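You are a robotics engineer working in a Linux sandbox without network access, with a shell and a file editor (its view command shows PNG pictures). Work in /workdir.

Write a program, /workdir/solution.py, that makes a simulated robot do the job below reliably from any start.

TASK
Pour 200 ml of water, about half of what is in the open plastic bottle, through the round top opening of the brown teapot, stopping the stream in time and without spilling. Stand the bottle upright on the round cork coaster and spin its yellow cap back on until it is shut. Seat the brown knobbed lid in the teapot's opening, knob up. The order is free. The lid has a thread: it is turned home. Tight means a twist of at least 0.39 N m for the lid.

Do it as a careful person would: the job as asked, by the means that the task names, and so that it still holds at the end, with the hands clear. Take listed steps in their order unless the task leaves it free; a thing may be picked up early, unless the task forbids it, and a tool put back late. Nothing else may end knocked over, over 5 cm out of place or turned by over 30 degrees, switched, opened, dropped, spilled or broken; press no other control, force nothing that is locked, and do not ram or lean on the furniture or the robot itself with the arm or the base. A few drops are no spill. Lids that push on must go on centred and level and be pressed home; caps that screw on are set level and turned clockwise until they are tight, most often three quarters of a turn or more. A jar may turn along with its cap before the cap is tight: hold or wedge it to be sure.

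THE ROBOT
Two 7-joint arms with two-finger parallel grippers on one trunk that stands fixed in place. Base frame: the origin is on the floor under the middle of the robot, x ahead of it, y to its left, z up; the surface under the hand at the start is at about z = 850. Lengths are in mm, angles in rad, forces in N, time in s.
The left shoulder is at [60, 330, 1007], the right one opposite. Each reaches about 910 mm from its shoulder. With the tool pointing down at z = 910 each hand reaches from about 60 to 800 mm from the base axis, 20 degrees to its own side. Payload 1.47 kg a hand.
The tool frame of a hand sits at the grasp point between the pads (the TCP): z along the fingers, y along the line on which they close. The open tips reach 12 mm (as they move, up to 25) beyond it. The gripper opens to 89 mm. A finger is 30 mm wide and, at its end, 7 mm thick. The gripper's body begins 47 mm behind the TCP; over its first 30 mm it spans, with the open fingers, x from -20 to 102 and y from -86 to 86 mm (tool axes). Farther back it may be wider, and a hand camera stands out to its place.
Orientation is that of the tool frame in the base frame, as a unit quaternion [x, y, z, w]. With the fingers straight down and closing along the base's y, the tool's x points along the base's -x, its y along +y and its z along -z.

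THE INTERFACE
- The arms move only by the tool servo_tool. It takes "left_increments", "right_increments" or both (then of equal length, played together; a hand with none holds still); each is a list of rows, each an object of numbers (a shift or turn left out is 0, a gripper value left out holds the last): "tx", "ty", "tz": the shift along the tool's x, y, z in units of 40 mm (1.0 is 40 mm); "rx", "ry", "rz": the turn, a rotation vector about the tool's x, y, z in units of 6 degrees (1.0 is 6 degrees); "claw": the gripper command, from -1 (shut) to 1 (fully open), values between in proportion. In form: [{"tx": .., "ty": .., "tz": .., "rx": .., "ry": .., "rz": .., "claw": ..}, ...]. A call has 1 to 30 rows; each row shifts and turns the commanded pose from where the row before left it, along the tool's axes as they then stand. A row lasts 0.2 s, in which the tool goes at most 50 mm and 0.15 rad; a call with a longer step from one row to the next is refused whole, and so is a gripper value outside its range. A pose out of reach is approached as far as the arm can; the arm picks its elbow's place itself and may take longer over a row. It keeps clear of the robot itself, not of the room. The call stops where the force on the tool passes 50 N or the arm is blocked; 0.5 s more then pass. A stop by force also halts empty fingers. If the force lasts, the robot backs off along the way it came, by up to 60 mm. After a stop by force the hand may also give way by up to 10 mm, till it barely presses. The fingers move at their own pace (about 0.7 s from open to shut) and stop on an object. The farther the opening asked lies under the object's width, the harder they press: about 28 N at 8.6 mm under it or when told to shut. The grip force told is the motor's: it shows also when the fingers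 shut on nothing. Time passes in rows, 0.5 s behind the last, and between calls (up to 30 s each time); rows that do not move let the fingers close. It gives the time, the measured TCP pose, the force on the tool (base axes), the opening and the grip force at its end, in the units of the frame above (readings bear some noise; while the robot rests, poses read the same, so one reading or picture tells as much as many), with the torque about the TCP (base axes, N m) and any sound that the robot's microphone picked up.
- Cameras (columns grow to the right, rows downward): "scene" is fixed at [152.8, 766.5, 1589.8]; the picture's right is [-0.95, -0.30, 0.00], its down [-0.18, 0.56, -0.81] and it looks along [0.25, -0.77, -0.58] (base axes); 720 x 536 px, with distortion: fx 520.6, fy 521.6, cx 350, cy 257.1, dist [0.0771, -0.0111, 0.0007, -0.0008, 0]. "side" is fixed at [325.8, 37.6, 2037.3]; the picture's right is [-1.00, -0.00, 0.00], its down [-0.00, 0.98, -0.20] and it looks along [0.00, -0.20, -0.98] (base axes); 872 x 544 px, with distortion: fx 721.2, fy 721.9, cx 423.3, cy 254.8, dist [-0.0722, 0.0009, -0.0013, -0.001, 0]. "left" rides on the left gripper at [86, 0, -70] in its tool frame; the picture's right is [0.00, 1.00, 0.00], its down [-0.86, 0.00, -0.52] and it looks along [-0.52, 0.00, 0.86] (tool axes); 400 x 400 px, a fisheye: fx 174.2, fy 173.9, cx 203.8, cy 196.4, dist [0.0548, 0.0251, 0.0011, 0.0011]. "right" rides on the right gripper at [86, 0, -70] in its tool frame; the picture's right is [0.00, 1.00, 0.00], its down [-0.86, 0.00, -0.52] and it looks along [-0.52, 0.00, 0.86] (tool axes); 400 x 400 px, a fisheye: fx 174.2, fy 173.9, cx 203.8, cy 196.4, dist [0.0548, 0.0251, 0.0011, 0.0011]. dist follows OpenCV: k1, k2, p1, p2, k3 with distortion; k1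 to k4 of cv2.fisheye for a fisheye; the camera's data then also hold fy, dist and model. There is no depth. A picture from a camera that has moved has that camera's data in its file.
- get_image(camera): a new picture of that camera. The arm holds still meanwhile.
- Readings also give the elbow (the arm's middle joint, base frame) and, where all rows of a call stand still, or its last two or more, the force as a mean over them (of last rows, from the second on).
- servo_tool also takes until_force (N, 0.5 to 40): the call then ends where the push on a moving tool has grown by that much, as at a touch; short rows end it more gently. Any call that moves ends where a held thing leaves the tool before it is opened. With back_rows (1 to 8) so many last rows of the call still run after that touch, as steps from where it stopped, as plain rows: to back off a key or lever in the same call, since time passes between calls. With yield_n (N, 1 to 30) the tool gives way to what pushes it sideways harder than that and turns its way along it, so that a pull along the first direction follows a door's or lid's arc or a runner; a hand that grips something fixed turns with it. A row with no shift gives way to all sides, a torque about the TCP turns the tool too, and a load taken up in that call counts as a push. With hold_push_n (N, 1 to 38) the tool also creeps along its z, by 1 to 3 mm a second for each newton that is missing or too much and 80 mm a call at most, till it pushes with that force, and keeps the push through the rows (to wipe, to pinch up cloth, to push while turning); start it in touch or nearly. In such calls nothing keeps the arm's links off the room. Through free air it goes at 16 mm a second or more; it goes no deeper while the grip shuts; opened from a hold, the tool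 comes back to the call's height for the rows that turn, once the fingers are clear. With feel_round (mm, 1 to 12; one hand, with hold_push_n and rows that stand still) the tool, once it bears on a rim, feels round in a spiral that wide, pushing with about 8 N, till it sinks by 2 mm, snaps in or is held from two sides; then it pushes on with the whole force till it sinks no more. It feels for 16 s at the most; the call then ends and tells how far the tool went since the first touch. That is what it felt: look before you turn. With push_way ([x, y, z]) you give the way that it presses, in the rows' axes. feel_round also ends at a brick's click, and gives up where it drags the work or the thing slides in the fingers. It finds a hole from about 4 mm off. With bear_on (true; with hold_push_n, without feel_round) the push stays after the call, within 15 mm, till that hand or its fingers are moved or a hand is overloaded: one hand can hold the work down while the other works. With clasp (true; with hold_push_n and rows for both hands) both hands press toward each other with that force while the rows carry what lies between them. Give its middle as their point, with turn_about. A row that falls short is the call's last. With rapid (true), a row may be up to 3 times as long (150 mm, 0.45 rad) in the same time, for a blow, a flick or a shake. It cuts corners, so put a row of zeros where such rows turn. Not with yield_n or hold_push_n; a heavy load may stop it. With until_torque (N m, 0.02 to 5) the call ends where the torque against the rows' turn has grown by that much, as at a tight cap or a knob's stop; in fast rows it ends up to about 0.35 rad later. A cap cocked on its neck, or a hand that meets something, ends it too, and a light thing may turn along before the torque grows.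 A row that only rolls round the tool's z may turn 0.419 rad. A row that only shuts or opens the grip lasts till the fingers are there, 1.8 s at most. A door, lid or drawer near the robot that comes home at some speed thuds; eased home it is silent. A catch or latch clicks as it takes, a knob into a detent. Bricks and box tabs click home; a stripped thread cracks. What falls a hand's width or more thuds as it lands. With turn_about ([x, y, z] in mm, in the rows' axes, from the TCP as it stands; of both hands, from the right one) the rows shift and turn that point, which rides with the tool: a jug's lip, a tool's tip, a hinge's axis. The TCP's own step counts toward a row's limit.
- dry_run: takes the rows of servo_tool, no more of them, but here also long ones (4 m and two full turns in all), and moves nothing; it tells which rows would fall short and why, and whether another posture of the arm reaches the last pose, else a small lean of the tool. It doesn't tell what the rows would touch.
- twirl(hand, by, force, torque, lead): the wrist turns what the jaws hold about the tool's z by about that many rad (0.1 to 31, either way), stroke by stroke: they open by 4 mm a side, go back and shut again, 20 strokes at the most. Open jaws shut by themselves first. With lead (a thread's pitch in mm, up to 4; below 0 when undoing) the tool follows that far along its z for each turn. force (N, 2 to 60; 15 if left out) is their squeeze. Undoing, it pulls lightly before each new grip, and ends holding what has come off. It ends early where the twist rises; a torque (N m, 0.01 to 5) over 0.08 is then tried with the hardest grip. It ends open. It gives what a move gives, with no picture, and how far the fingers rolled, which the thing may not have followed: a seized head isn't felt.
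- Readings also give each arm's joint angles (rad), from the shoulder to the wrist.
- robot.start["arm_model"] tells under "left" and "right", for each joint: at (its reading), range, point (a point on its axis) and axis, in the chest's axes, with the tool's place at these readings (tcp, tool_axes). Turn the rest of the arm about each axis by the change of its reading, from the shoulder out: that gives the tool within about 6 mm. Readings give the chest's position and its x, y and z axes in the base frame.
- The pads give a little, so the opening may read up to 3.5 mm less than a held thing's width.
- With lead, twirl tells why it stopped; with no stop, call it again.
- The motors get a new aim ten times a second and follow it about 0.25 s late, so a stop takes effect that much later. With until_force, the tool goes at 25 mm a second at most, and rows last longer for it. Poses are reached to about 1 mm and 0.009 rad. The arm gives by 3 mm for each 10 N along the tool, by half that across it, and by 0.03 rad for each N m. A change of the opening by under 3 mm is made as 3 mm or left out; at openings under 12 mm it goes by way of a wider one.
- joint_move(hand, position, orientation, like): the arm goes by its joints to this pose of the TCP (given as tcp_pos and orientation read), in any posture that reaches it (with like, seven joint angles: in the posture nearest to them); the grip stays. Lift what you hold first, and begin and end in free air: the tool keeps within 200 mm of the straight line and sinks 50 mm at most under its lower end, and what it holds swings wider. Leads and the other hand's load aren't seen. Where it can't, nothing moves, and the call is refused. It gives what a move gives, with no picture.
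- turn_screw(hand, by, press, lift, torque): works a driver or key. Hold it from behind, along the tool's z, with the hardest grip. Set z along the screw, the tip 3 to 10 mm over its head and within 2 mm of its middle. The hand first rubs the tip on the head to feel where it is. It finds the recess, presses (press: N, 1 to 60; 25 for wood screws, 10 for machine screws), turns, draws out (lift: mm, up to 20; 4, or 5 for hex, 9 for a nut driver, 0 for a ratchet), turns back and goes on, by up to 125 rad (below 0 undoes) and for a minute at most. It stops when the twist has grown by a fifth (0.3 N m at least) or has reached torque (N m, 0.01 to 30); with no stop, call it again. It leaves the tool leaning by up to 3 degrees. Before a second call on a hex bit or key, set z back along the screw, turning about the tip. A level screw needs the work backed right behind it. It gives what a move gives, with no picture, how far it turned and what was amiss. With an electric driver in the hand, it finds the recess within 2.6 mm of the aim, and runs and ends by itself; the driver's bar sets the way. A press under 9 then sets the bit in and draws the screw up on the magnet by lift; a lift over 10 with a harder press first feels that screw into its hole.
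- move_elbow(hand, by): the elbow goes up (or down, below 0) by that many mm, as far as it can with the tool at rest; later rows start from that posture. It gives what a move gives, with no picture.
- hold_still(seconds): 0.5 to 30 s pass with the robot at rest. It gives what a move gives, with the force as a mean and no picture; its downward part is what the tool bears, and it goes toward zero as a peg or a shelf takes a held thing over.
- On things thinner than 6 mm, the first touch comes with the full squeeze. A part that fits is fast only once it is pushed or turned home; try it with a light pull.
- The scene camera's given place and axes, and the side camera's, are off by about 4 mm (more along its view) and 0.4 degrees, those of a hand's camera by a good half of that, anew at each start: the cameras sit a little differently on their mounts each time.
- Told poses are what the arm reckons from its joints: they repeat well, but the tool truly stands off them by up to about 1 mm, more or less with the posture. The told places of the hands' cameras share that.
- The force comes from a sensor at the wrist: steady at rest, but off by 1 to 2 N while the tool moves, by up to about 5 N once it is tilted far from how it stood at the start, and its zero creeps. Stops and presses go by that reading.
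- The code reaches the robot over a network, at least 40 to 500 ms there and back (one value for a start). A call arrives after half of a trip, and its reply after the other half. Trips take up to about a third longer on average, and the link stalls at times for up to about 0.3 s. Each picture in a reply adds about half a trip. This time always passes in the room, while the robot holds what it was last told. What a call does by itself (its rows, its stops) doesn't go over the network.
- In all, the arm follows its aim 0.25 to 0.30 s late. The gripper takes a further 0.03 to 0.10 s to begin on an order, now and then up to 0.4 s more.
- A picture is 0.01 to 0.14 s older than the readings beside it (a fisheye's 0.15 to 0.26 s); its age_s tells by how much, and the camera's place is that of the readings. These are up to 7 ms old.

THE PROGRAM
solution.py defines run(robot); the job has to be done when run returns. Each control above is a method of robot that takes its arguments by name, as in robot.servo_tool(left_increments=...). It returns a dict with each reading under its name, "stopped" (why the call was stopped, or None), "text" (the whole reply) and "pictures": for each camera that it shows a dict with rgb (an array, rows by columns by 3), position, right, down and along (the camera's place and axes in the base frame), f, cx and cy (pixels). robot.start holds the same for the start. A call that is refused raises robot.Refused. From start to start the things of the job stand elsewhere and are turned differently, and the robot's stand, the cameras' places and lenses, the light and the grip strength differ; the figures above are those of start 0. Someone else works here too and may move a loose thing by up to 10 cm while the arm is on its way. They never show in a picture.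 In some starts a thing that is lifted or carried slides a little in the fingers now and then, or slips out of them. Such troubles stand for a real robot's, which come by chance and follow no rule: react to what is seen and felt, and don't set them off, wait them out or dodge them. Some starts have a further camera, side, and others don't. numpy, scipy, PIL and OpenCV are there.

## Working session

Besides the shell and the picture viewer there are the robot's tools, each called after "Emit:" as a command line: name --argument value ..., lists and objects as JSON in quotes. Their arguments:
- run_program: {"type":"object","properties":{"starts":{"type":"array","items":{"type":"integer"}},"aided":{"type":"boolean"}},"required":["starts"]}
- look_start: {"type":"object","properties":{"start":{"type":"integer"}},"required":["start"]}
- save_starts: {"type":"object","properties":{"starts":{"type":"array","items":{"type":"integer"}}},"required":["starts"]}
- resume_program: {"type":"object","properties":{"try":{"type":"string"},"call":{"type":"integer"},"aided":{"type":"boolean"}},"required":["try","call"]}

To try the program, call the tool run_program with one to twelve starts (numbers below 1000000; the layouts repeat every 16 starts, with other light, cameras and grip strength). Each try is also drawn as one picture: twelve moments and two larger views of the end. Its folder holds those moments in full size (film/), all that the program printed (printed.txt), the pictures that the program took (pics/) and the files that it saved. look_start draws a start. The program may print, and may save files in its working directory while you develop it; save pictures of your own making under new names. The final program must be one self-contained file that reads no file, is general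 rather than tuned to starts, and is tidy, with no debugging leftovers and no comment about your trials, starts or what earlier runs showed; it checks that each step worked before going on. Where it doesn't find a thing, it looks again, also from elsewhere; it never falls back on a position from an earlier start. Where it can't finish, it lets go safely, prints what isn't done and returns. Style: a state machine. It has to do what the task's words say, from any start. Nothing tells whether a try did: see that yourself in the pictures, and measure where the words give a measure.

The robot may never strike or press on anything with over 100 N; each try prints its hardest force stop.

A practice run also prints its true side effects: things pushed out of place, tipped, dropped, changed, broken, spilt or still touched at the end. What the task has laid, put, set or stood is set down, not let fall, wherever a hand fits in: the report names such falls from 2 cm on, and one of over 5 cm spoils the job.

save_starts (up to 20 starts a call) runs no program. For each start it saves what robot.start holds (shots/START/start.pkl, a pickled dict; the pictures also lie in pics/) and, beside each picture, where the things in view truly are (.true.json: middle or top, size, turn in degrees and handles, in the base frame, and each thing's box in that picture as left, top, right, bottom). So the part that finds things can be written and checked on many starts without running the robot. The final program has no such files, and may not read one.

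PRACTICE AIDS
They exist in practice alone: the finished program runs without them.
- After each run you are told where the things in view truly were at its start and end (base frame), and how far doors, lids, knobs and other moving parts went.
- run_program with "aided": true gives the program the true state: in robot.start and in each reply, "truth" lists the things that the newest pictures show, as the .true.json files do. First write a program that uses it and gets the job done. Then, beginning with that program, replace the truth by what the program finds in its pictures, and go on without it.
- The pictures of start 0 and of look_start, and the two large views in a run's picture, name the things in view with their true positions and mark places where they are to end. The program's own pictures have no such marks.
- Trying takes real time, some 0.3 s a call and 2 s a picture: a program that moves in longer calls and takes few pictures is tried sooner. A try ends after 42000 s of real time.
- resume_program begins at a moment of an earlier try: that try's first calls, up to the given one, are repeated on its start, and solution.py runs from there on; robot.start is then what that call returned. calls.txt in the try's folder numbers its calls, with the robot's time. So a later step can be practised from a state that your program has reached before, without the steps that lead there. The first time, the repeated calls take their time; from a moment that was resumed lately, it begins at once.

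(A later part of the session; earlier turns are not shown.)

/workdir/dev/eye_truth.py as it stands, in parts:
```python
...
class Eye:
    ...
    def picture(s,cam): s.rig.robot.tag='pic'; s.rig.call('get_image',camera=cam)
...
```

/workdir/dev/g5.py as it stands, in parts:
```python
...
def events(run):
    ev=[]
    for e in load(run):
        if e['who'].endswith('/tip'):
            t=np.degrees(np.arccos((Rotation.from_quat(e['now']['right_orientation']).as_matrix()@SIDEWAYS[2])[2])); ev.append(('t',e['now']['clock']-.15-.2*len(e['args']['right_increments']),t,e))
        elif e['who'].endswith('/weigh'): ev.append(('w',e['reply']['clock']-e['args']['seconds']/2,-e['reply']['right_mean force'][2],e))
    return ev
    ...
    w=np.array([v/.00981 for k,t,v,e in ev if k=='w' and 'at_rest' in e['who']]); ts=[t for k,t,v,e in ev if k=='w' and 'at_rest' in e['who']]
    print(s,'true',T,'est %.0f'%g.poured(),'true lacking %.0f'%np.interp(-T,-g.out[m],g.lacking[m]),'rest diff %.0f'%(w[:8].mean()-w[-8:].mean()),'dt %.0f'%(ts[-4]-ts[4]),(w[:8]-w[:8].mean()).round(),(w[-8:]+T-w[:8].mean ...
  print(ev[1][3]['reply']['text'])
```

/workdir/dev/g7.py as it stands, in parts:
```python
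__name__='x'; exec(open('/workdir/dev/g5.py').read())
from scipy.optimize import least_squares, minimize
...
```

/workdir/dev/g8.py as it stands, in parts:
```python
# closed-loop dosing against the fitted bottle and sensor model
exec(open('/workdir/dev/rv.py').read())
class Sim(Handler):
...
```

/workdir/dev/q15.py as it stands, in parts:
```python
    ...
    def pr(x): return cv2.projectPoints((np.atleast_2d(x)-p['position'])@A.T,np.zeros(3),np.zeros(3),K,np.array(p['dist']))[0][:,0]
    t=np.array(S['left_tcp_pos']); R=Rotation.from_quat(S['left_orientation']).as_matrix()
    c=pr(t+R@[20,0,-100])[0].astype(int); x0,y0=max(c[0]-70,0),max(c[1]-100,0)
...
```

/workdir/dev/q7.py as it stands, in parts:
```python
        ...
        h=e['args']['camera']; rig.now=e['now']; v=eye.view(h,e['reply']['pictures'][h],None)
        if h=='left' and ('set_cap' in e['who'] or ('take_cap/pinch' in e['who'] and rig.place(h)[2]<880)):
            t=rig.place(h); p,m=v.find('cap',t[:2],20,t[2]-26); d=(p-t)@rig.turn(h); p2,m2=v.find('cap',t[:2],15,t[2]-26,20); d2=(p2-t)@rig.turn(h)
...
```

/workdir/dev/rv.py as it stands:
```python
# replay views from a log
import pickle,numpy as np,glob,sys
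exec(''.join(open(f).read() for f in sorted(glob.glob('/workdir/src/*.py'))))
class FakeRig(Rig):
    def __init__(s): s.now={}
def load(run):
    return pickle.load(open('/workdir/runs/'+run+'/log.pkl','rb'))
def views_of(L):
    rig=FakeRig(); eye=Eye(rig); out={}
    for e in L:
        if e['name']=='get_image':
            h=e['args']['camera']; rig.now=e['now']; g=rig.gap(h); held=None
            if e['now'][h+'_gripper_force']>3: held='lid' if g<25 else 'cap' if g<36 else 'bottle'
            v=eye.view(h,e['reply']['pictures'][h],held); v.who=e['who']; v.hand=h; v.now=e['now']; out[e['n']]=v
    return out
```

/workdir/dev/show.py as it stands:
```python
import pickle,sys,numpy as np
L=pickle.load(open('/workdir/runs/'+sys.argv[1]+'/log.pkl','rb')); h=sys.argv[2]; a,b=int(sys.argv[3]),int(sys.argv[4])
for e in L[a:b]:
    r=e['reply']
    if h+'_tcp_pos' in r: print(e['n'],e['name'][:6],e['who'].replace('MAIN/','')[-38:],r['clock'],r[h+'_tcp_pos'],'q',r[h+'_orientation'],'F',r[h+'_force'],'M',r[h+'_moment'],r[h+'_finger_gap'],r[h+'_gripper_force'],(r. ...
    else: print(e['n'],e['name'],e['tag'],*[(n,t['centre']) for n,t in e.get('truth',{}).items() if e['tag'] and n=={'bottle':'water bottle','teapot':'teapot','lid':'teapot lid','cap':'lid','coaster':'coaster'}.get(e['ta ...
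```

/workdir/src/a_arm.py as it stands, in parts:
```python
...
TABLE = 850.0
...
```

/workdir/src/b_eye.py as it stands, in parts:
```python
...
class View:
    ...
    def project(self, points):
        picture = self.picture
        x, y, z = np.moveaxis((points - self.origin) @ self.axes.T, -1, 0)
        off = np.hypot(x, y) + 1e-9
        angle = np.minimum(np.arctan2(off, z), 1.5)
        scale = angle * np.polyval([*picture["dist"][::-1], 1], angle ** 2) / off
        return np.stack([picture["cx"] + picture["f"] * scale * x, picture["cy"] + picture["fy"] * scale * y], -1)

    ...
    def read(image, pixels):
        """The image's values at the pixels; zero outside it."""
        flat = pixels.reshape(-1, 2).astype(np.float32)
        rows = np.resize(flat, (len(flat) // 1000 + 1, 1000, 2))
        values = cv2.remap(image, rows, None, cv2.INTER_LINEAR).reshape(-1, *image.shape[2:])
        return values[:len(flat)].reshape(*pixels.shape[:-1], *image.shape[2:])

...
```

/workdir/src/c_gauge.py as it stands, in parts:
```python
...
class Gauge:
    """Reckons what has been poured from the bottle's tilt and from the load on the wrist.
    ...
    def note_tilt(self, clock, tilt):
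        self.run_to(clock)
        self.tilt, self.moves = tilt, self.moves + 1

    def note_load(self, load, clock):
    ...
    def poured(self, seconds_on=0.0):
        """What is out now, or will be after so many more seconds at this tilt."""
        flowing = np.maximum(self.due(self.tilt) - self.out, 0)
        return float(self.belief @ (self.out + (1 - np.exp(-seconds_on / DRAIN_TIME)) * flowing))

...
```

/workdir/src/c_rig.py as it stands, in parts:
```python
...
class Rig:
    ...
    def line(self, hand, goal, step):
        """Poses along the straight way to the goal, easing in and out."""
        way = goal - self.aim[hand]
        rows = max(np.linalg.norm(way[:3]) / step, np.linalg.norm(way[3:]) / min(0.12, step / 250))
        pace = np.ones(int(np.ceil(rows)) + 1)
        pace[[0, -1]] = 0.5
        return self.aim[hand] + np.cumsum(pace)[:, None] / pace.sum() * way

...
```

Emit:
run_program --starts '[208,209,210,212,215,218,219,220,221,213,214,216]'

```text
start 208: the program ran to its end; ended at 415 s after 222 calls; force stops 0; side effects: none; picture: runs/025_start208/film.png
truly, at the start (base frame, mm): water bottle middle [279.0, -22.0, 956.0], turned -131.0 degrees; teapot middle [620.0, -264.0, 909.0], turned 5.0 degrees; coaster middle [376.0, 262.0, 853.0], turned -24.0 degrees; teapot lid middle [418.0, -127.0, 870.0], turned 160.0 degrees; rubber stamp middle [530.0, 50.0, 889.0], turned -80.0 degrees; lid middle [330.0, -100.0, 856.0], turned -90.0 degrees; ink pad middle [580.0, 200.0, 858.0], turned -90.0 degrees; binder clip middle [650.0, 20.0, 858.0], turned -60.0 degrees
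truly, at the end (base frame, mm): water bottle middle [369.0, 277.0, 962.0], turned -136.0 degrees; teapot middle [620.0, -264.0, 909.0], turned 3.0 degrees; coaster middle [376.0, 262.0, 853.0], turned -24.0 degrees; teapot lid middle [625.0, -261.0, 979.0], turned -77.0 degrees; lid middle [369.0, 277.0, 1066.0], turned -158.0 degrees; ink pad middle [580.0, 200.0, 858.0], turned -90.0 degrees; rubber stamp middle [530.0, 50.0, 889.0], turned -80.0 degrees; printer feed button middle [757.0, 220.0, 937.0], slid to -0.0 (shut 0.0, open 3.0)
truly, parts that move: back blue clip turns from 0 (shut) to 160 (open) degrees: 160 at the start, 160 to 160 on the way, 160 at the end; front blue clip turns from 0 (shut) to 160 (open) degrees: 160 at the start, 160 to 160 on the way, 160 at the end; printer feed button slides from 0 (shut) to 3 (open) mm: -0 at the start, -0 to -0 on the way, -0 at the end
poured about 205 ml
at {'teapot': [623.0, -264.0], 'bottle': [369.0, 277.0], 'lid': [417.0, -127.0], 'coaster': [373.0, 262.0], 'cap': [329.0, -100.0]} spout 190 rolled [6.999, 4.782] t 415

start 209: the program ran to its end; ended at 362 s after 233 calls; force stops 0; side effects: none; picture: runs/025_start209/film.png
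truly, at the start (base frame, mm): water bottle middle [479.0, -7.0, 956.0], turned 112.0 degrees; teapot middle [516.0, -204.0, 909.0], turned -176.0 degrees; coaster middle [236.0, 340.0, 853.0], turned -137.0 degrees; teapot lid middle [254.0, -292.0, 870.0], turned 3.0 degrees; lid middle [280.0, -50.0, 856.0], turned -90.0 degrees; stapled receipt bundle middle [341.0, -430.0, 865.0], turned -95.0 degrees; front blue clip middle [226.0, -493.0, 905.0], turned to 160.0 degrees (shut 0.0, open 160.0); rubber stamp middle [480.0, 100.0, 889.0], turned -80.0 degrees; clear plastic box middle [338.0, -497.0, 891.0], turned -92.0 degrees; back blue clip middle [450.0, -501.0, 905.0], turned to 160.0 degrees (shut 0.0, open 160.0)
truly, at the end (base frame, mm): water bottle middle [235.0, 339.0, 962.0], turned -151.0 degrees; teapot middle [515.0, -204.0, 909.0], turned -177.0 degrees; coaster middle [236.0, 340.0, 853.0], turned -137.0 degrees; teapot lid middle [511.0, -204.0, 979.0], turned -111.0 degrees; lid middle [235.0, 339.0, 1066.0], turned -138.0 degrees; ink pad middle [530.0, 250.0, 858.0], turned -90.0 degrees; rubber stamp middle [480.0, 100.0, 889.0], turned -80.0 degrees
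truly, parts that move: front blue clip turns from 0 (shut) to 160 (open) degrees: 160 at the start, 160 to 160 on the way, 160 at the end; back blue clip turns from 0 (shut) to 160 (open) degrees: 160 at the start, 160 to 160 on the way, 160 at the end; printer feed button slides from 0 (shut) to 3 (open) mm: -0 at the start, -0 to -0 on the way, -0 at the end
take_lid: the lid is not where it was
poured about 197 ml
at {'teapot': [512.0, -203.0], 'bottle': [234.0, 341.0], 'lid': [306.0, -289.0], 'coaster': [235.0, 339.0], 'cap': [280.0, -51.0]} spout 0 rolled [6.999, 4.555] t 362

start 210: the program ran to its end; ended at 486 s after 340 calls; force stops 0; side effects: none; picture: runs/025_start210/film.png
truly, at the start (base frame, mm): water bottle middle [256.0, 122.0, 956.0], turned -62.0 degrees; teapot middle [421.0, -190.0, 909.0], turned 13.0 degrees; coaster middle [346.0, 436.0, 853.0], turned 30.0 degrees; teapot lid middle [201.0, -32.0, 870.0], turned 174.0 degrees; lid middle [280.0, 0.0, 856.0], turned -90.0 degrees; rubber stamp middle [480.0, 150.0, 889.0], turned -80.0 degrees; ink pad middle [530.0, 300.0, 858.0], turned -90.0 degrees
truly, at the end (base frame, mm): water bottle middle [343.0, 433.0, 962.0], turned -120.0 degrees; teapot middle [422.0, -190.0, 909.0], turned 11.0 degrees; coaster middle [346.0, 436.0, 853.0], turned 30.0 degrees; teapot lid middle [424.0, -187.0, 979.0], turned -56.0 degrees; lid middle [343.0, 433.0, 1066.0], turned -110.0 degrees; ink pad middle [530.0, 300.0, 858.0], turned -90.0 degrees; rubber stamp middle [480.0, 150.0, 889.0], turned -80.0 degrees; printer feed button middle [707.0, 320.0, 937.0], slid to -0.0 (shut 0.0, open 3.0)
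truly, parts that move: back blue clip turns from 0 (shut) to 160 (open) degrees: 160 at the start, 160 to 160.3 on the way, 160.3 at the end; front blue clip turns from 0 (shut) to 160 (open) degrees: 160 at the start, 160 to 160.3 on the way, 160.3 at the end; printer feed button slides from 0 (shut) to 3 (open) mm: -0 at the start, -0 to -0 on the way, -0 at the end
poured about 202 ml
at {'teapot': [425.0, -190.0], 'bottle': [343.0, 434.0], 'lid': [202.0, -33.0], 'coaster': [344.0, 433.0], 'cap': [279.0, -0.0]} spout 190 rolled [6.999, 4.538] t 486

start 212: the program ran to its end; ended at 450 s after 215 calls; force stops 0; side effects: none; picture: runs/025_start212/film.png
truly, at the start (base frame, mm): water bottle middle [228.0, -94.0, 956.0], turned -94.0 degrees; teapot middle [509.0, -216.0, 909.0], turned 86.0 degrees; coaster middle [302.0, 409.0, 853.0], turned -156.0 degrees; teapot lid middle [361.0, -233.0, 870.0], turned -72.0 degrees; lid middle [330.0, -50.0, 856.0], turned -90.0 degrees; rubber stamp middle [530.0, 100.0, 889.0], turned -80.0 degrees
truly, at the end (base frame, mm): water bottle middle [303.0, 410.0, 962.0], turned -113.0 degrees; teapot middle [508.0, -215.0, 909.0], turned 85.0 degrees; coaster middle [302.0, 409.0, 853.0], turned -156.0 degrees; teapot lid middle [509.0, -213.0, 979.0], turned 108.0 degrees; lid middle [303.0, 410.0, 1066.0], turned -166.0 degrees; ink pad middle [580.0, 250.0, 858.0], turned -90.0 degrees; rubber stamp middle [530.0, 100.0, 889.0], turned -80.0 degrees
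truly, parts that move: back blue clip turns from 0 (shut) to 160 (open) degrees: 160 at the start, 160 to 160 on the way, 160 at the end; front blue clip turns from 0 (shut) to 160 (open) degrees: 160 at the start, 160 to 160 on the way, 160 at the end; printer feed button slides from 0 (shut) to 3 (open) mm: -0 at the start, -0 to -0 on the way, -0 at the end; left bar cupboard door turns from 0 (shut) to 108 (open) degrees: 0 at the start, 0 to 0 on the way, 0 at the end
poured about 200 ml
at {'teapot': [508.0, -213.0], 'bottle': [302.0, 411.0], 'lid': [361.0, -234.0], 'coaster': [302.0, 407.0], 'cap': [330.0, -51.0]} spout 270 rolled [6.999, 4.555] t 450

start 215: the program ran to its end; ended at 413 s after 217 calls; force stops 0; side effects: none; picture: runs/025_start215/film.png
truly, at the start (base frame, mm): water bottle middle [347.0, 101.0, 956.0], turned -60.0 degrees; teapot middle [471.0, -179.0, 909.0], turned -108.0 degrees; coaster middle [203.0, 336.0, 853.0], turned 108.0 degrees; teapot lid middle [206.0, -71.0, 870.0], turned 179.0 degrees; rubber stamp middle [480.0, 100.0, 889.0], turned -80.0 degrees; lid middle [280.0, -50.0, 856.0], turned -90.0 degrees; ink pad middle [530.0, 250.0, 858.0], turned -90.0 degrees; binder clip middle [600.0, 70.0, 858.0], turned -60.0 degrees
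truly, at the end (base frame, mm): water bottle middle [206.0, 342.0, 962.0], turned -14.0 degrees; teapot middle [471.0, -179.0, 909.0], turned -109.0 degrees; coaster middle [203.0, 336.0, 853.0], turned 108.0 degrees; teapot lid middle [472.0, -183.0, 979.0], turned -30.0 degrees; lid middle [206.0, 342.0, 1066.0], turned 164.0 degrees; ink pad middle [530.0, 250.0, 858.0], turned -90.0 degrees; rubber stamp middle [480.0, 100.0, 889.0], turned -80.0 degrees
truly, parts that move: back blue clip turns from 0 (shut) to 160 (open) degrees: 160 at the start, 160 to 160 on the way, 160 at the end; front blue clip turns from 0 (shut) to 160 (open) degrees: 160 at the start, 160 to 160 on the way, 160 at the end; printer feed button slides from 0 (shut) to 3 (open) mm: -0 at the start, -0 to -0 on the way, -0 at the end
poured about 199 ml
at {'teapot': [471.0, -182.0], 'bottle': [202.0, 344.0], 'lid': [207.0, -70.0], 'coaster': [203.0, 340.0], 'cap': [279.0, -49.0]} spout 70 rolled [6.999, 4.573] t 412

start 218: the program ran to its end; ended at 636 s after 379 calls; force stops 0; side effects: none; picture: runs/025_start218/film.png
truly, at the start (base frame, mm): water bottle middle [199.0, 225.0, 956.0], turned 166.0 degrees; teapot middle [539.0, -192.0, 909.0], turned 178.0 degrees; coaster middle [341.0, 153.0, 853.0], turned 49.0 degrees; teapot lid middle [339.0, -184.0, 870.0], turned 29.0 degrees; lid middle [280.0, -50.0, 856.0], turned -90.0 degrees; rubber stamp middle [480.0, 100.0, 889.0], turned -80.0 degrees; ink pad middle [530.0, 250.0, 858.0], turned -90.0 degrees
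truly, at the end (base frame, mm): water bottle middle [338.0, 156.0, 962.0], turned 104.0 degrees; teapot middle [538.0, -191.0, 909.0], turned 178.0 degrees; coaster middle [341.0, 153.0, 853.0], turned 49.0 degrees; teapot lid middle [536.0, -191.0, 979.0], turned -93.0 degrees; front blue clip middle [226.0, -493.0, 905.0], turned to 160.0 degrees (shut 0.0, open 160.0); clear plastic box middle [338.0, -497.0, 891.0], turned -92.0 degrees; back blue clip middle [450.0, -501.0, 905.0], turned to 160.0 degrees (shut 0.0, open 160.0); rubber stamp middle [480.0, 100.0, 889.0], turned -80.0 degrees; stapled receipt bundle middle [341.0, -430.0, 865.0], turned -95.0 degrees
truly, parts that move: back blue clip turns from 0 (shut) to 160 (open) degrees: 160 at the start, 160 to 160 on the way, 160 at the end; printer feed button slides from 0 (shut) to 3 (open) mm: -0 at the start, -0 to -0 on the way, -0 at the end; front blue clip turns from 0 (shut) to 160 (open) degrees: 160 at the start, 160 to 160 on the way, 160 at the end; left bar cupboard door turns from 0 (shut) to 108 (open) degrees: 0 at the start, 0 to 0 on the way, 0 at the end
  STOP 184 MAIN/steady_bottle/perch/move stopped in row 4 (left hand): the held thing left the tool; the commanded pose is now the measured one
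  HEARD 184 MAIN/steady_bottle/perch/move thud
steady_bottle: stopped in row 4 (left hand): the held thing left the tool; the commanded pose is now the measured one
set_cap: the cap does not find the neck
set_cap: the cap does not find the neck
set_cap: the cap does not find the neck
  STOP 367 MAIN/recover/put_back/move stopped in row 17 (left hand): the held thing left the tool; the commanded pose is now the measured one
  HEARD 367 MAIN/recover/put_back/move thud, thud
recover: stopped in row 17 (left hand): the held thing left the tool; the commanded pose is now the measured one
poured about 200 ml
NOT DONE: the cap screwed onto the bottle
at {'teapot': [534.0, -191.0], 'bottle': [339.0, 155.0], 'lid': [340.0, -185.0], 'coaster': [339.0, 154.0], 'cap': [200.0, 88.0]} spout 0 rolled [6.999] t 635

start 219: the program ran to its end; ended at 402 s after 226 calls; force stops 0; side effects: none; picture: runs/025_start219/film.png
truly, at the start (base frame, mm): water bottle middle [290.0, 105.0, 956.0], turned 55.0 degrees; teapot middle [425.0, -155.0, 909.0], turned 99.0 degrees; coaster middle [199.0, 230.0, 853.0], turned -27.0 degrees; teapot lid middle [213.0, -156.0, 870.0], turned 40.0 degrees; rubber stamp middle [480.0, 150.0, 889.0], turned -80.0 degrees; lid middle [280.0, 0.0, 856.0], turned -90.0 degrees; stapled receipt bundle middle [341.0, -380.0, 865.0], turned -95.0 degrees
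truly, at the end (base frame, mm): water bottle middle [201.0, 229.0, 962.0], turned 90.0 degrees; teapot middle [425.0, -154.0, 909.0], turned 97.0 degrees; coaster middle [199.0, 230.0, 853.0], turned -27.0 degrees; teapot lid middle [424.0, -148.0, 979.0], turned -173.0 degrees; lid middle [201.0, 229.0, 1066.0], turned 123.0 degrees; rubber stamp middle [480.0, 150.0, 889.0], turned -80.0 degrees
truly, parts that move: back blue clip turns from 0 (shut) to 160 (open) degrees: 160 at the start, 160 to 160 on the way, 160 at the end; front blue clip turns from 0 (shut) to 160 (open) degrees: 160 at the start, 160 to 160 on the way, 160 at the end
poured about 205 ml
at {'teapot': [424.0, -151.0], 'bottle': [201.0, 228.0], 'lid': [213.0, -156.0], 'coaster': [195.0, 231.0], 'cap': [279.0, 0.0]} spout 280 rolled [6.999, 4.992] t 402

start 220: the program ran to its end; ended at 425 s after 253 calls; force stops 0; side effects: none; picture: runs/025_start220/film.png
truly, at the start (base frame, mm): water bottle middle [496.0, -10.0, 956.0], turned -6.0 degrees; teapot middle [661.0, -180.0, 909.0], turned 2.0 degrees; coaster middle [381.0, 287.0, 853.0], turned 174.0 degrees; teapot lid middle [259.0, -188.0, 870.0], turned -79.0 degrees; rubber stamp middle [530.0, 100.0, 889.0], turned -80.0 degrees; lid middle [330.0, -50.0, 856.0], turned -90.0 degrees; ink pad middle [580.0, 250.0, 858.0], turned -90.0 degrees; binder clip middle [650.0, 70.0, 858.0], turned -60.0 degrees
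truly, at the end (base frame, mm): water bottle middle [379.0, 288.0, 962.0], turned 31.0 degrees; teapot middle [661.0, -180.0, 909.0], turned -1.0 degrees; coaster middle [381.0, 287.0, 853.0], turned 174.0 degrees; teapot lid middle [667.0, -182.0, 979.0], turned 85.0 degrees; lid middle [379.0, 288.0, 1066.0], turned 4.0 degrees; rubber stamp middle [530.0, 100.0, 889.0], turned -80.0 degrees; ink pad middle [580.0, 250.0, 858.0], turned -90.0 degrees
truly, parts that move: back blue clip turns from 0 (shut) to 160 (open) degrees: 160 at the start, 160 to 160 on the way, 160 at the end; printer feed button slides from 0 (shut) to 3 (open) mm: -0 at the start, -0 to -0 on the way, -0 at the end; front blue clip turns from 0 (shut) to 160 (open) degrees: 160 at the start, 160 to 160 on the way, 160 at the end
  STOP 182 MAIN/steady_bottle/perch/rise/move stopped in row 4 (left hand): the held thing left the tool; the commanded pose is now the measured one
  HEARD 182 MAIN/steady_bottle/perch/rise/move thud
steady_bottle: stopped in row 4 (left hand): the held thing left the tool; the commanded pose is now the measured one
poured about 198 ml
at {'teapot': [663.0, -179.0], 'bottle': [381.0, 290.0], 'lid': [258.0, -188.0], 'coaster': [379.0, 289.0], 'cap': [357.0, 6.0]} spout 180 rolled [6.999, 4.538] t 425

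start 221: the program ran to its end; ended at 398 s after 230 calls; force stops 0; side effects: none; picture: runs/025_start221/film.png
truly, at the start (base frame, mm): water bottle middle [376.0, -83.0, 956.0], turned -166.0 degrees; teapot middle [593.0, -244.0, 909.0], turned -162.0 degrees; coaster middle [348.0, 208.0, 853.0], turned 111.0 degrees; teapot lid middle [233.0, -197.0, 870.0], turned 173.0 degrees; lid middle [280.0, -50.0, 856.0], turned -90.0 degrees; rubber stamp middle [480.0, 100.0, 889.0], turned -80.0 degrees
truly, at the end (base frame, mm): water bottle middle [349.0, 215.0, 962.0], turned -165.0 degrees; teapot middle [594.0, -243.0, 909.0], turned -163.0 degrees; coaster middle [348.0, 208.0, 853.0], turned 111.0 degrees; teapot lid middle [591.0, -247.0, 979.0], turned -14.0 degrees; lid middle [349.0, 215.0, 1066.0], turned -160.0 degrees; rubber stamp middle [480.0, 100.0, 889.0], turned -80.0 degrees; ink pad middle [530.0, 250.0, 858.0], turned -90.0 degrees; binder clip middle [600.0, 70.0, 858.0], turned -60.0 degrees; printer feed button middle [707.0, 270.0, 937.0], slid to -0.0 (shut 0.0, open 3.0); pen middle [670.0, 140.0, 855.0], turned -20.0 degrees
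truly, parts that move: back blue clip turns from 0 (shut) to 160 (open) degrees: 160 at the start, 160 to 160 on the way, 160 at the end; front blue clip turns from 0 (shut) to 160 (open) degrees: 160 at the start, 160 to 160 on the way, 160 at the end; printer feed button slides from 0 (shut) to 3 (open) mm: -0 at the start, -0 to -0 on the way, -0 at the end
poured about 200 ml
at {'teapot': [591.0, -244.0], 'bottle': [348.0, 217.0], 'lid': [233.0, -197.0], 'coaster': [346.0, 206.0], 'cap': [279.0, -51.0]} spout 20 rolled [6.999, 4.538] t 398

start 213: the program ran to its end; ended at 401 s after 221 calls; force stops 0; side effects: none; picture: runs/025_start213/film.png
truly, at the start (base frame, mm): water bottle middle [184.0, 67.0, 956.0], turned 13.0 degrees; teapot middle [623.0, -326.0, 909.0], turned -90.0 degrees; coaster middle [283.0, 195.0, 853.0], turned 29.0 degrees; teapot lid middle [267.0, -339.0, 870.0], turned 8.0 degrees; rubber stamp middle [480.0, 50.0, 889.0], turned -80.0 degrees; lid middle [280.0, -100.0, 856.0], turned -90.0 degrees; binder clip middle [600.0, 20.0, 858.0], turned -60.0 degrees; ink pad middle [530.0, 200.0, 858.0], turned -90.0 degrees; voucher card middle [618.0, -100.0, 850.0], turned -87.0 degrees; pen middle [670.0, 90.0, 855.0], turned -20.0 degrees; stapled receipt bundle middle [341.0, -480.0, 865.0], turned -95.0 degrees
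truly, at the end (base frame, mm): water bottle middle [287.0, 198.0, 962.0], turned -60.0 degrees; teapot middle [623.0, -326.0, 909.0], turned -91.0 degrees; coaster middle [283.0, 195.0, 853.0], turned 29.0 degrees; teapot lid middle [623.0, -327.0, 979.0], turned 172.0 degrees; lid middle [287.0, 198.0, 1066.0], turned -172.0 degrees; rubber stamp middle [480.0, 50.0, 889.0], turned -80.0 degrees; ink pad middle [530.0, 200.0, 858.0], turned -90.0 degrees; binder clip middle [600.0, 20.0, 858.0], turned -60.0 degrees
truly, parts that move: back blue clip turns from 0 (shut) to 160 (open) degrees: 160 at the start, 160 to 160 on the way, 160 at the end; front blue clip turns from 0 (shut) to 160 (open) degrees: 160 at the start, 160 to 160 on the way, 160 at the end; printer feed button slides from 0 (shut) to 3 (open) mm: -0 at the start, -0 to -0 on the way, -0 at the end
poured about 199 ml
at {'teapot': [624.0, -330.0], 'bottle': [281.0, 204.0], 'lid': [267.0, -339.0], 'coaster': [283.0, 195.0], 'cap': [280.0, -100.0]} spout 90 rolled [6.999, 5.219] t 401

start 214: the program ran to its end; ended at 396 s after 228 calls; force stops 0; side effects: none; picture: runs/025_start214/film.png
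truly, at the start (base frame, mm): water bottle middle [268.0, 100.0, 956.0], turned -171.0 degrees; teapot middle [687.0, -234.0, 909.0], turned 176.0 degrees; coaster middle [256.0, 236.0, 853.0], turned -26.0 degrees; teapot lid middle [367.0, -213.0, 870.0], turned -83.0 degrees; lid middle [330.0, -50.0, 856.0], turned -90.0 degrees; stapled receipt bundle middle [391.0, -430.0, 865.0], turned -95.0 degrees; rubber stamp middle [530.0, 100.0, 889.0], turned -80.0 degrees
truly, at the end (base frame, mm): water bottle middle [247.0, 236.0, 962.0], turned 135.0 degrees; teapot middle [686.0, -235.0, 909.0], turned 176.0 degrees; coaster middle [256.0, 237.0, 853.0], turned -26.0 degrees; teapot lid middle [684.0, -232.0, 979.0], turned -100.0 degrees; lid middle [247.0, 236.0, 1066.0], turned -162.0 degrees; rubber stamp middle [530.0, 100.0, 889.0], turned -80.0 degrees; ink pad middle [580.0, 250.0, 858.0], turned -90.0 degrees
truly, parts that move: back blue clip turns from 0 (shut) to 160 (open) degrees: 160 at the start, 160 to 160 on the way, 160 at the end; front blue clip turns from 0 (shut) to 160 (open) degrees: 160 at the start, 160 to 160 on the way, 160 at the end
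take_lid: the lid is not where it was
poured about 200 ml
at {'teapot': [684.0, -235.0], 'bottle': [245.0, 240.0], 'lid': [332.0, -290.0], 'coaster': [249.0, 235.0], 'cap': [331.0, -50.0]} spout 0 rolled [6.999, 4.555] t 396

start 216: the program ran to its end; ended at 390 s after 226 calls; force stops 0; side effects: none; picture: runs/025_start216/film.png
truly, at the start (base frame, mm): water bottle middle [235.0, -123.0, 956.0], turned 170.0 degrees; teapot middle [651.0, -317.0, 909.0], turned 140.0 degrees; coaster middle [392.0, 100.0, 853.0], turned -145.0 degrees; teapot lid middle [433.0, -55.0, 870.0], turned -179.0 degrees; lid middle [330.0, -100.0, 856.0], turned -90.0 degrees; rubber stamp middle [530.0, 50.0, 889.0], turned -80.0 degrees; ink pad middle [580.0, 200.0, 858.0], turned -90.0 degrees
truly, at the end (base frame, mm): water bottle middle [395.0, 104.0, 962.0], turned 141.0 degrees; teapot middle [650.0, -317.0, 909.0], turned 138.0 degrees; coaster middle [392.0, 100.0, 853.0], turned -145.0 degrees; teapot lid middle [649.0, -313.0, 979.0], turned -79.0 degrees; lid middle [395.0, 104.0, 1066.0], turned -173.0 degrees; rubber stamp middle [530.0, 50.0, 889.0], turned -80.0 degrees; binder clip middle [650.0, 20.0, 858.0], turned -60.0 degrees; ink pad middle [580.0, 200.0, 858.0], turned -90.0 degrees; voucher card middle [668.0, -100.0, 850.0], turned -87.0 degrees
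truly, parts that move: back blue clip turns from 0 (shut) to 160 (open) degrees: 160 at the start, 160 to 160 on the way, 160 at the end; front blue clip turns from 0 (shut) to 160 (open) degrees: 160 at the start, 160 to 160 on the way, 160 at the end; printer feed button slides from 0 (shut) to 3 (open) mm: -0 at the start, -0 to -0 on the way, -0 at the end
poured about 198 ml
at {'teapot': [648.0, -314.0], 'bottle': [395.0, 105.0], 'lid': [433.0, -54.0], 'coaster': [392.0, 101.0], 'cap': [330.0, -101.0]} spout 320 rolled [6.999, 3.997] t 390
```

```bash
cd /workdir && grep -E "cap" runs/025_start218/fits.txt | cut -c1-150; python3 dev/show.py 025_start218 left 178 187 | cut -c1-200;  python3 dev/show.py 025_start220 left 178 184 | cut -c1-200; python3 - <<'E'
import pickle,itertools
L=pickle.load(open('runs/025_start210/log.pkl','rb'))
print([(k,len(list(g))) for k,g in itertools.groupby(['/'.join(e['who'].split('/')[1:4 if 'dose' in e['who'] else 2]) for e in L])])
E
cat > dev/q18.py <<'E'
exec(open('/workdir/dev/rv.py').read())
ims=[]
for run in sys.argv[1:]:
    V=views_of(load(run))
    for n,v in V.items():
        if 'take_cap/pinch' in v.who:
            c=v.project(np.append(v.now['left_tcp_pos'][:2],TABLE+7)).astype(int)
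            im=cv2.resize(v.picture['rgb'][c[1]-40:c[1]+40,c[0]-40:c[0]+40],None,fx=2.4,fy=2.4,interpolation=cv2.INTER_CUBIC)
            cv2.putText(im,'%s %d'%(run[-3:],n),(5,15),0,.5,(255,255,255)); ims.append(im)
while len(ims)%8: ims.append(ims[0]*0)
cv2.imwrite('v/a.png',np.vstack([np.hstack(ims[i:i+8]) for i in range(0,len(ims),8)])[...,::-1])
E
python3 dev/q18.py 025_start218 025_start220 025_start208 025_start209 025_start210 025_start212
```

```text
4 search 3 views cap [275.9, -52.3] 1.0 0.23
169 take_cap/pinch/centre_on cap [283.7, -47.9, 850.0] 0.92 9.0
171 take_cap/pinch/centre_on cap [276.8, -53.2, 850.0] 0.92 1.3
173 take_cap/pinch cap [277.1, -52.2, 850.0] 0.96 3.5
179 take_cap/pinch cap [278.4, -50.9, 850.0] 0.96 1.9
190 search 3 views cap [190.6, 28.2] 1.0 0.39
194 take_cap/pinch/centre_on cap [195.9, 33.2, 850.0] 0.93 7.3
196 take_cap/pinch/centre_on cap [197.2, 26.6, 850.0] 0.9 6.7
198 take_cap/pinch cap [197.8, 29.0, 850.0] 0.92 1.6
202 take_cap/pinch cap [196.2, 30.9, 850.0] 0.87 1.0
223 set_cap/hold_over/centre_on ring from above [333.5, 156.0, 856.0] 0.52 7.7
225 set_cap/hold_over/centre_on ring from above [344.1, 154.4, 856.0] 0.48 3.1
258 take_cap/pinch/centre_on cap [199.0, 32.4, 850.0] 0.92 3.5
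260 take_cap/pinch/centre_on cap [192.2, 27.7, 850.0] 0.94 4.9
262 take_cap/pinch cap [193.7, 29.2, 850.0] 0.96 2.1
266 take_cap/pinch cap [194.0, 28.8, 850.0] 0.96 2.0
287 set_cap/hold_over/centre_on ring from above [333.1, 157.0, 856.0] 0.53 7.6
289 set_cap/hold_over/centre_on ring from above [343.5, 155.6, 856.0] 0.46 3.6
319 take_cap/pinch/centre_on cap [205.6, 36.0, 850.0] 0.94 11.6
321 take_cap/pinch/centre_on cap [199.3, 30.7, 850.0] 0.94 3.8
323 take_cap/pinch cap [200.6, 32.1, 850.0] 0.96 2.3
326 take_cap/pinch cap [200.9, 32.7, 850.0] 0.96 1.7
347 set_cap/hold_over/centre_on ring from above [332.7, 157.0, 856.0] 0.42 6.9
349 set_cap/hold_over/centre_on ring from above [342.5, 154.2, 856.0] 0.4 3.3
379 search 6 views cap [200.5, 87.8] 1.0 0.17
178 servo_ take_cap/pinch/settle/move 258.6 [280.6, -51.3, 876.2] q [-0.258, 0.966, -0.005, 0.0] F [0.6, -0.5, -0.3] M [0.09, 0.09, -0.01] 60.0 0.0  
179 get_image 
180 servo_ take_cap/pinch/grip/jaws 260.5 [280.5, -51.1, 876.1] q [-0.258, 0.966, -0.005, 0.0] F [0.4, -0.7, -0.3] M [0.11, 0.06, -0.01] 31.5 27.7  
181 servo_ take_cap/pinch/move 261.7 [280.0, -50.8, 890.6] q [-0.258, 0.966, 0.002, 0.001] F [0.2, -0.3, -0.1] M [0.05, 0.03, 0.0] 31.5 28.1  
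182 servo_ steady_bottle/perch/rise/move 263.0 [280.0, -50.3, 960.4] q [-0.258, 0.966, 0.002, 0.001] F [0.1, -0.4, -0.6] M [0.06, 0.02, 0.0] 31.5 27.4  
183 servo_ steady_bottle/perch/rise/move 265.2 [280.8, -49.6, 1190.4] q [-0.263, 0.965, 0.0, -0.002] F [0.4, -0.6, -0.5] M [0.09, 0.05, -0.01] 31.5 27.6  
184 servo_ steady_bottle/perch/move 266.9 [285.9, 53.4, 1219.8] q [-0.256, 0.967, 0.0, 0.002] F [0.0, -0.7, 0.2] M [0.11, 0.0, -0.01] 0.0 22.4 stopped in row 4 (left hand): the held thing left the too
185 servo_ recover/let_go/jaws 268.1 [285.9, 53.3, 1219.6] q [-0.256, 0.967, 0.001, 0.001] F [0.2, -0.5, 0.2] M [0.08, 0.02, -0.01] 60.0 0.1  
186 servo_ recover/let_go/move 269.8 [285.8, 53.4, 1254.7] q [-0.256, 0.967, 0.0, 0.002] F [0.1, -0.5, 0.0] M [0.08, 0.01, -0.01] 60.0 0.0  
178 get_image 
179 servo_ take_cap/pinch/grip/jaws 282.2 [330.6, -50.5, 876.3] q [-0.499, 0.867, 0.002, 0.003] F [0.2, -0.7, 0.1] M [0.1, 0.03, 0.0] 31.2 27.4  
180 servo_ take_cap/pinch/move 283.5 [330.4, -50.1, 891.7] q [-0.498, 0.867, 0.0, -0.001] F [-0.3, -0.1, -0.7] M [0.02, -0.05, -0.01] 31.2 27.5  
181 servo_ steady_bottle/perch/rise/move 284.8 [329.4, -49.9, 959.2] q [-0.502, 0.865, 0.0, -0.001] F [0.0, -0.2, -0.1] M [0.02, -0.01, 0.01] 31.2 27.7  
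182 servo_ steady_bottle/perch/rise/move 286.2 [329.5, -49.6, 1060.3] q [-0.498, 0.867, 0.001, 0.001] F [0.3, -0.1, -0.2] M [0.0, 0.03, 0.02] 0.0 22.8 stopped in row 4 (left hand): the held thing left
183 servo_ recover/let_go/jaws 287.5 [329.5, -49.7, 1060.4] q [-0.498, 0.867, 0.002, 0.001] F [0.3, -0.1, -0.3] M [0.0, 0.04, 0.01] 60.0 0.0  
[('', 1), ('survey', 4), ('study_teapot', 6), ('take_bottle', 19), ('pour', 6), ('pour/dose/weigh_at_rest', 16), ('pour/dose/stream', 52), ('pour/dose/weigh_at_rest', 16), ('pour/dose/stream', 67), ('pour/dose/weigh_at_rest', 16), ('pour/dose/stream', 9), ('pour/dose/weigh_at_rest', 16), ('pour', 2), ('stand_bottle', 11), ('take_lid', 15), ('seat_lid', 23), ('take_cap', 16), ('steady_bottle', 16), ('set_cap', 18), ('turn_cap', 8), ('check_cap', 4)]
```

View /workdir/v/a.png

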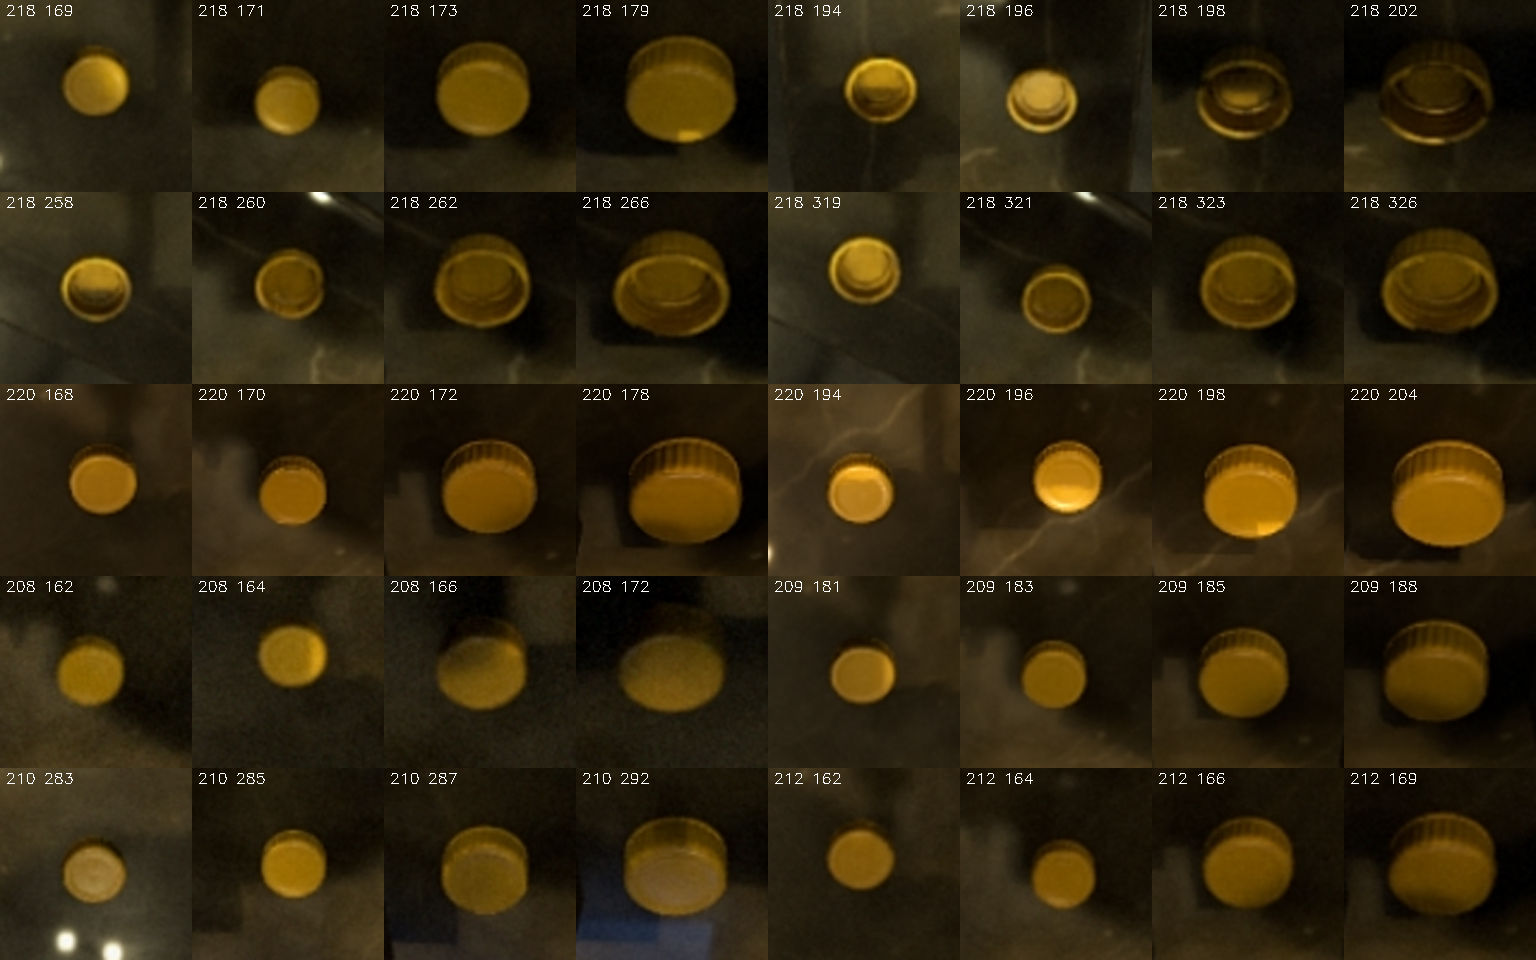

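```bash
cd /workdir && cat > dev/g9.py <<'E'
__name__='x'; exec(open('/workdir/dev/g5.py').read())
runs=sys.argv[1:]
im=np.full((225*((len(runs)+2)//3),1500,3),255,np.uint8)
for i,run in enumerate(runs):
    ev=events(run); g=Gauge(ev[0][1],64)
    for k,t,v,e in ev: g.note_tilt(t,v) if k=='t' else g.note_load(v,t)
    k=np.flatnonzero((g.gain==1)&(g.lacking==140))[0]
    Z=np.array(g.zeros); A=np.array(g.weighings)-g.weighings[0]
    print(run,'est %.0f'%g.poured(),'lack %.0f'%(g.belief@g.lacking),'if usual fill %.0f'%g.out[k],'top %.1f'%max(v for k_,t,v,e in ev if k_=='t'))
    z=Z[:,k]-Z[:8,k].mean(); x0,y0=i%3*500+10,i//3*225+112; sc=470/A[-1,0]
    cv2.line(im,(x0,y0),(x0+480,y0),(200,200,200)); cv2.putText(im,run,(x0,y0-90),0,.6,(0,0,0))
    for a,zz in zip(A,z):
        cv2.circle(im,(int(x0+a[0]*sc),int(y0-zz)),2,(255,0,0) if a[2]%2 else (0,0,255),-1); cv2.circle(im,(int(x0+a[0]*sc),int(y0+100-a[1]*2)),1,(0,150,0),-1)
cv2.imwrite('v/a.png',im)
E
python3 dev/g9.py $(ls runs | grep 025_)
```

```text
025_start208 est 205 lack 135 if usual fill 200 top 88.1
025_start209 est 197 lack 142 if usual fill 199 top 88.5
025_start210 est 202 lack 318 if usual fill 382 top 98.1
025_start212 est 200 lack 143 if usual fill 203 top 88.1
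025_start213 est 199 lack 145 if usual fill 204 top 88.6
025_start214 est 200 lack 133 if usual fill 193 top 87.5
025_start215 est 199 lack 139 if usual fill 198 top 88.3
025_start216 est 198 lack 140 if usual fill 198 top 88.5
025_start218 est 200 lack 141 if usual fill 201 top 88.0
025_start219 est 205 lack 135 if usual fill 199 top 88.0
025_start220 est 198 lack 140 if usual fill 198 top 88.1
025_start221 est 200 lack 139 if usual fill 200 top 87.8
```

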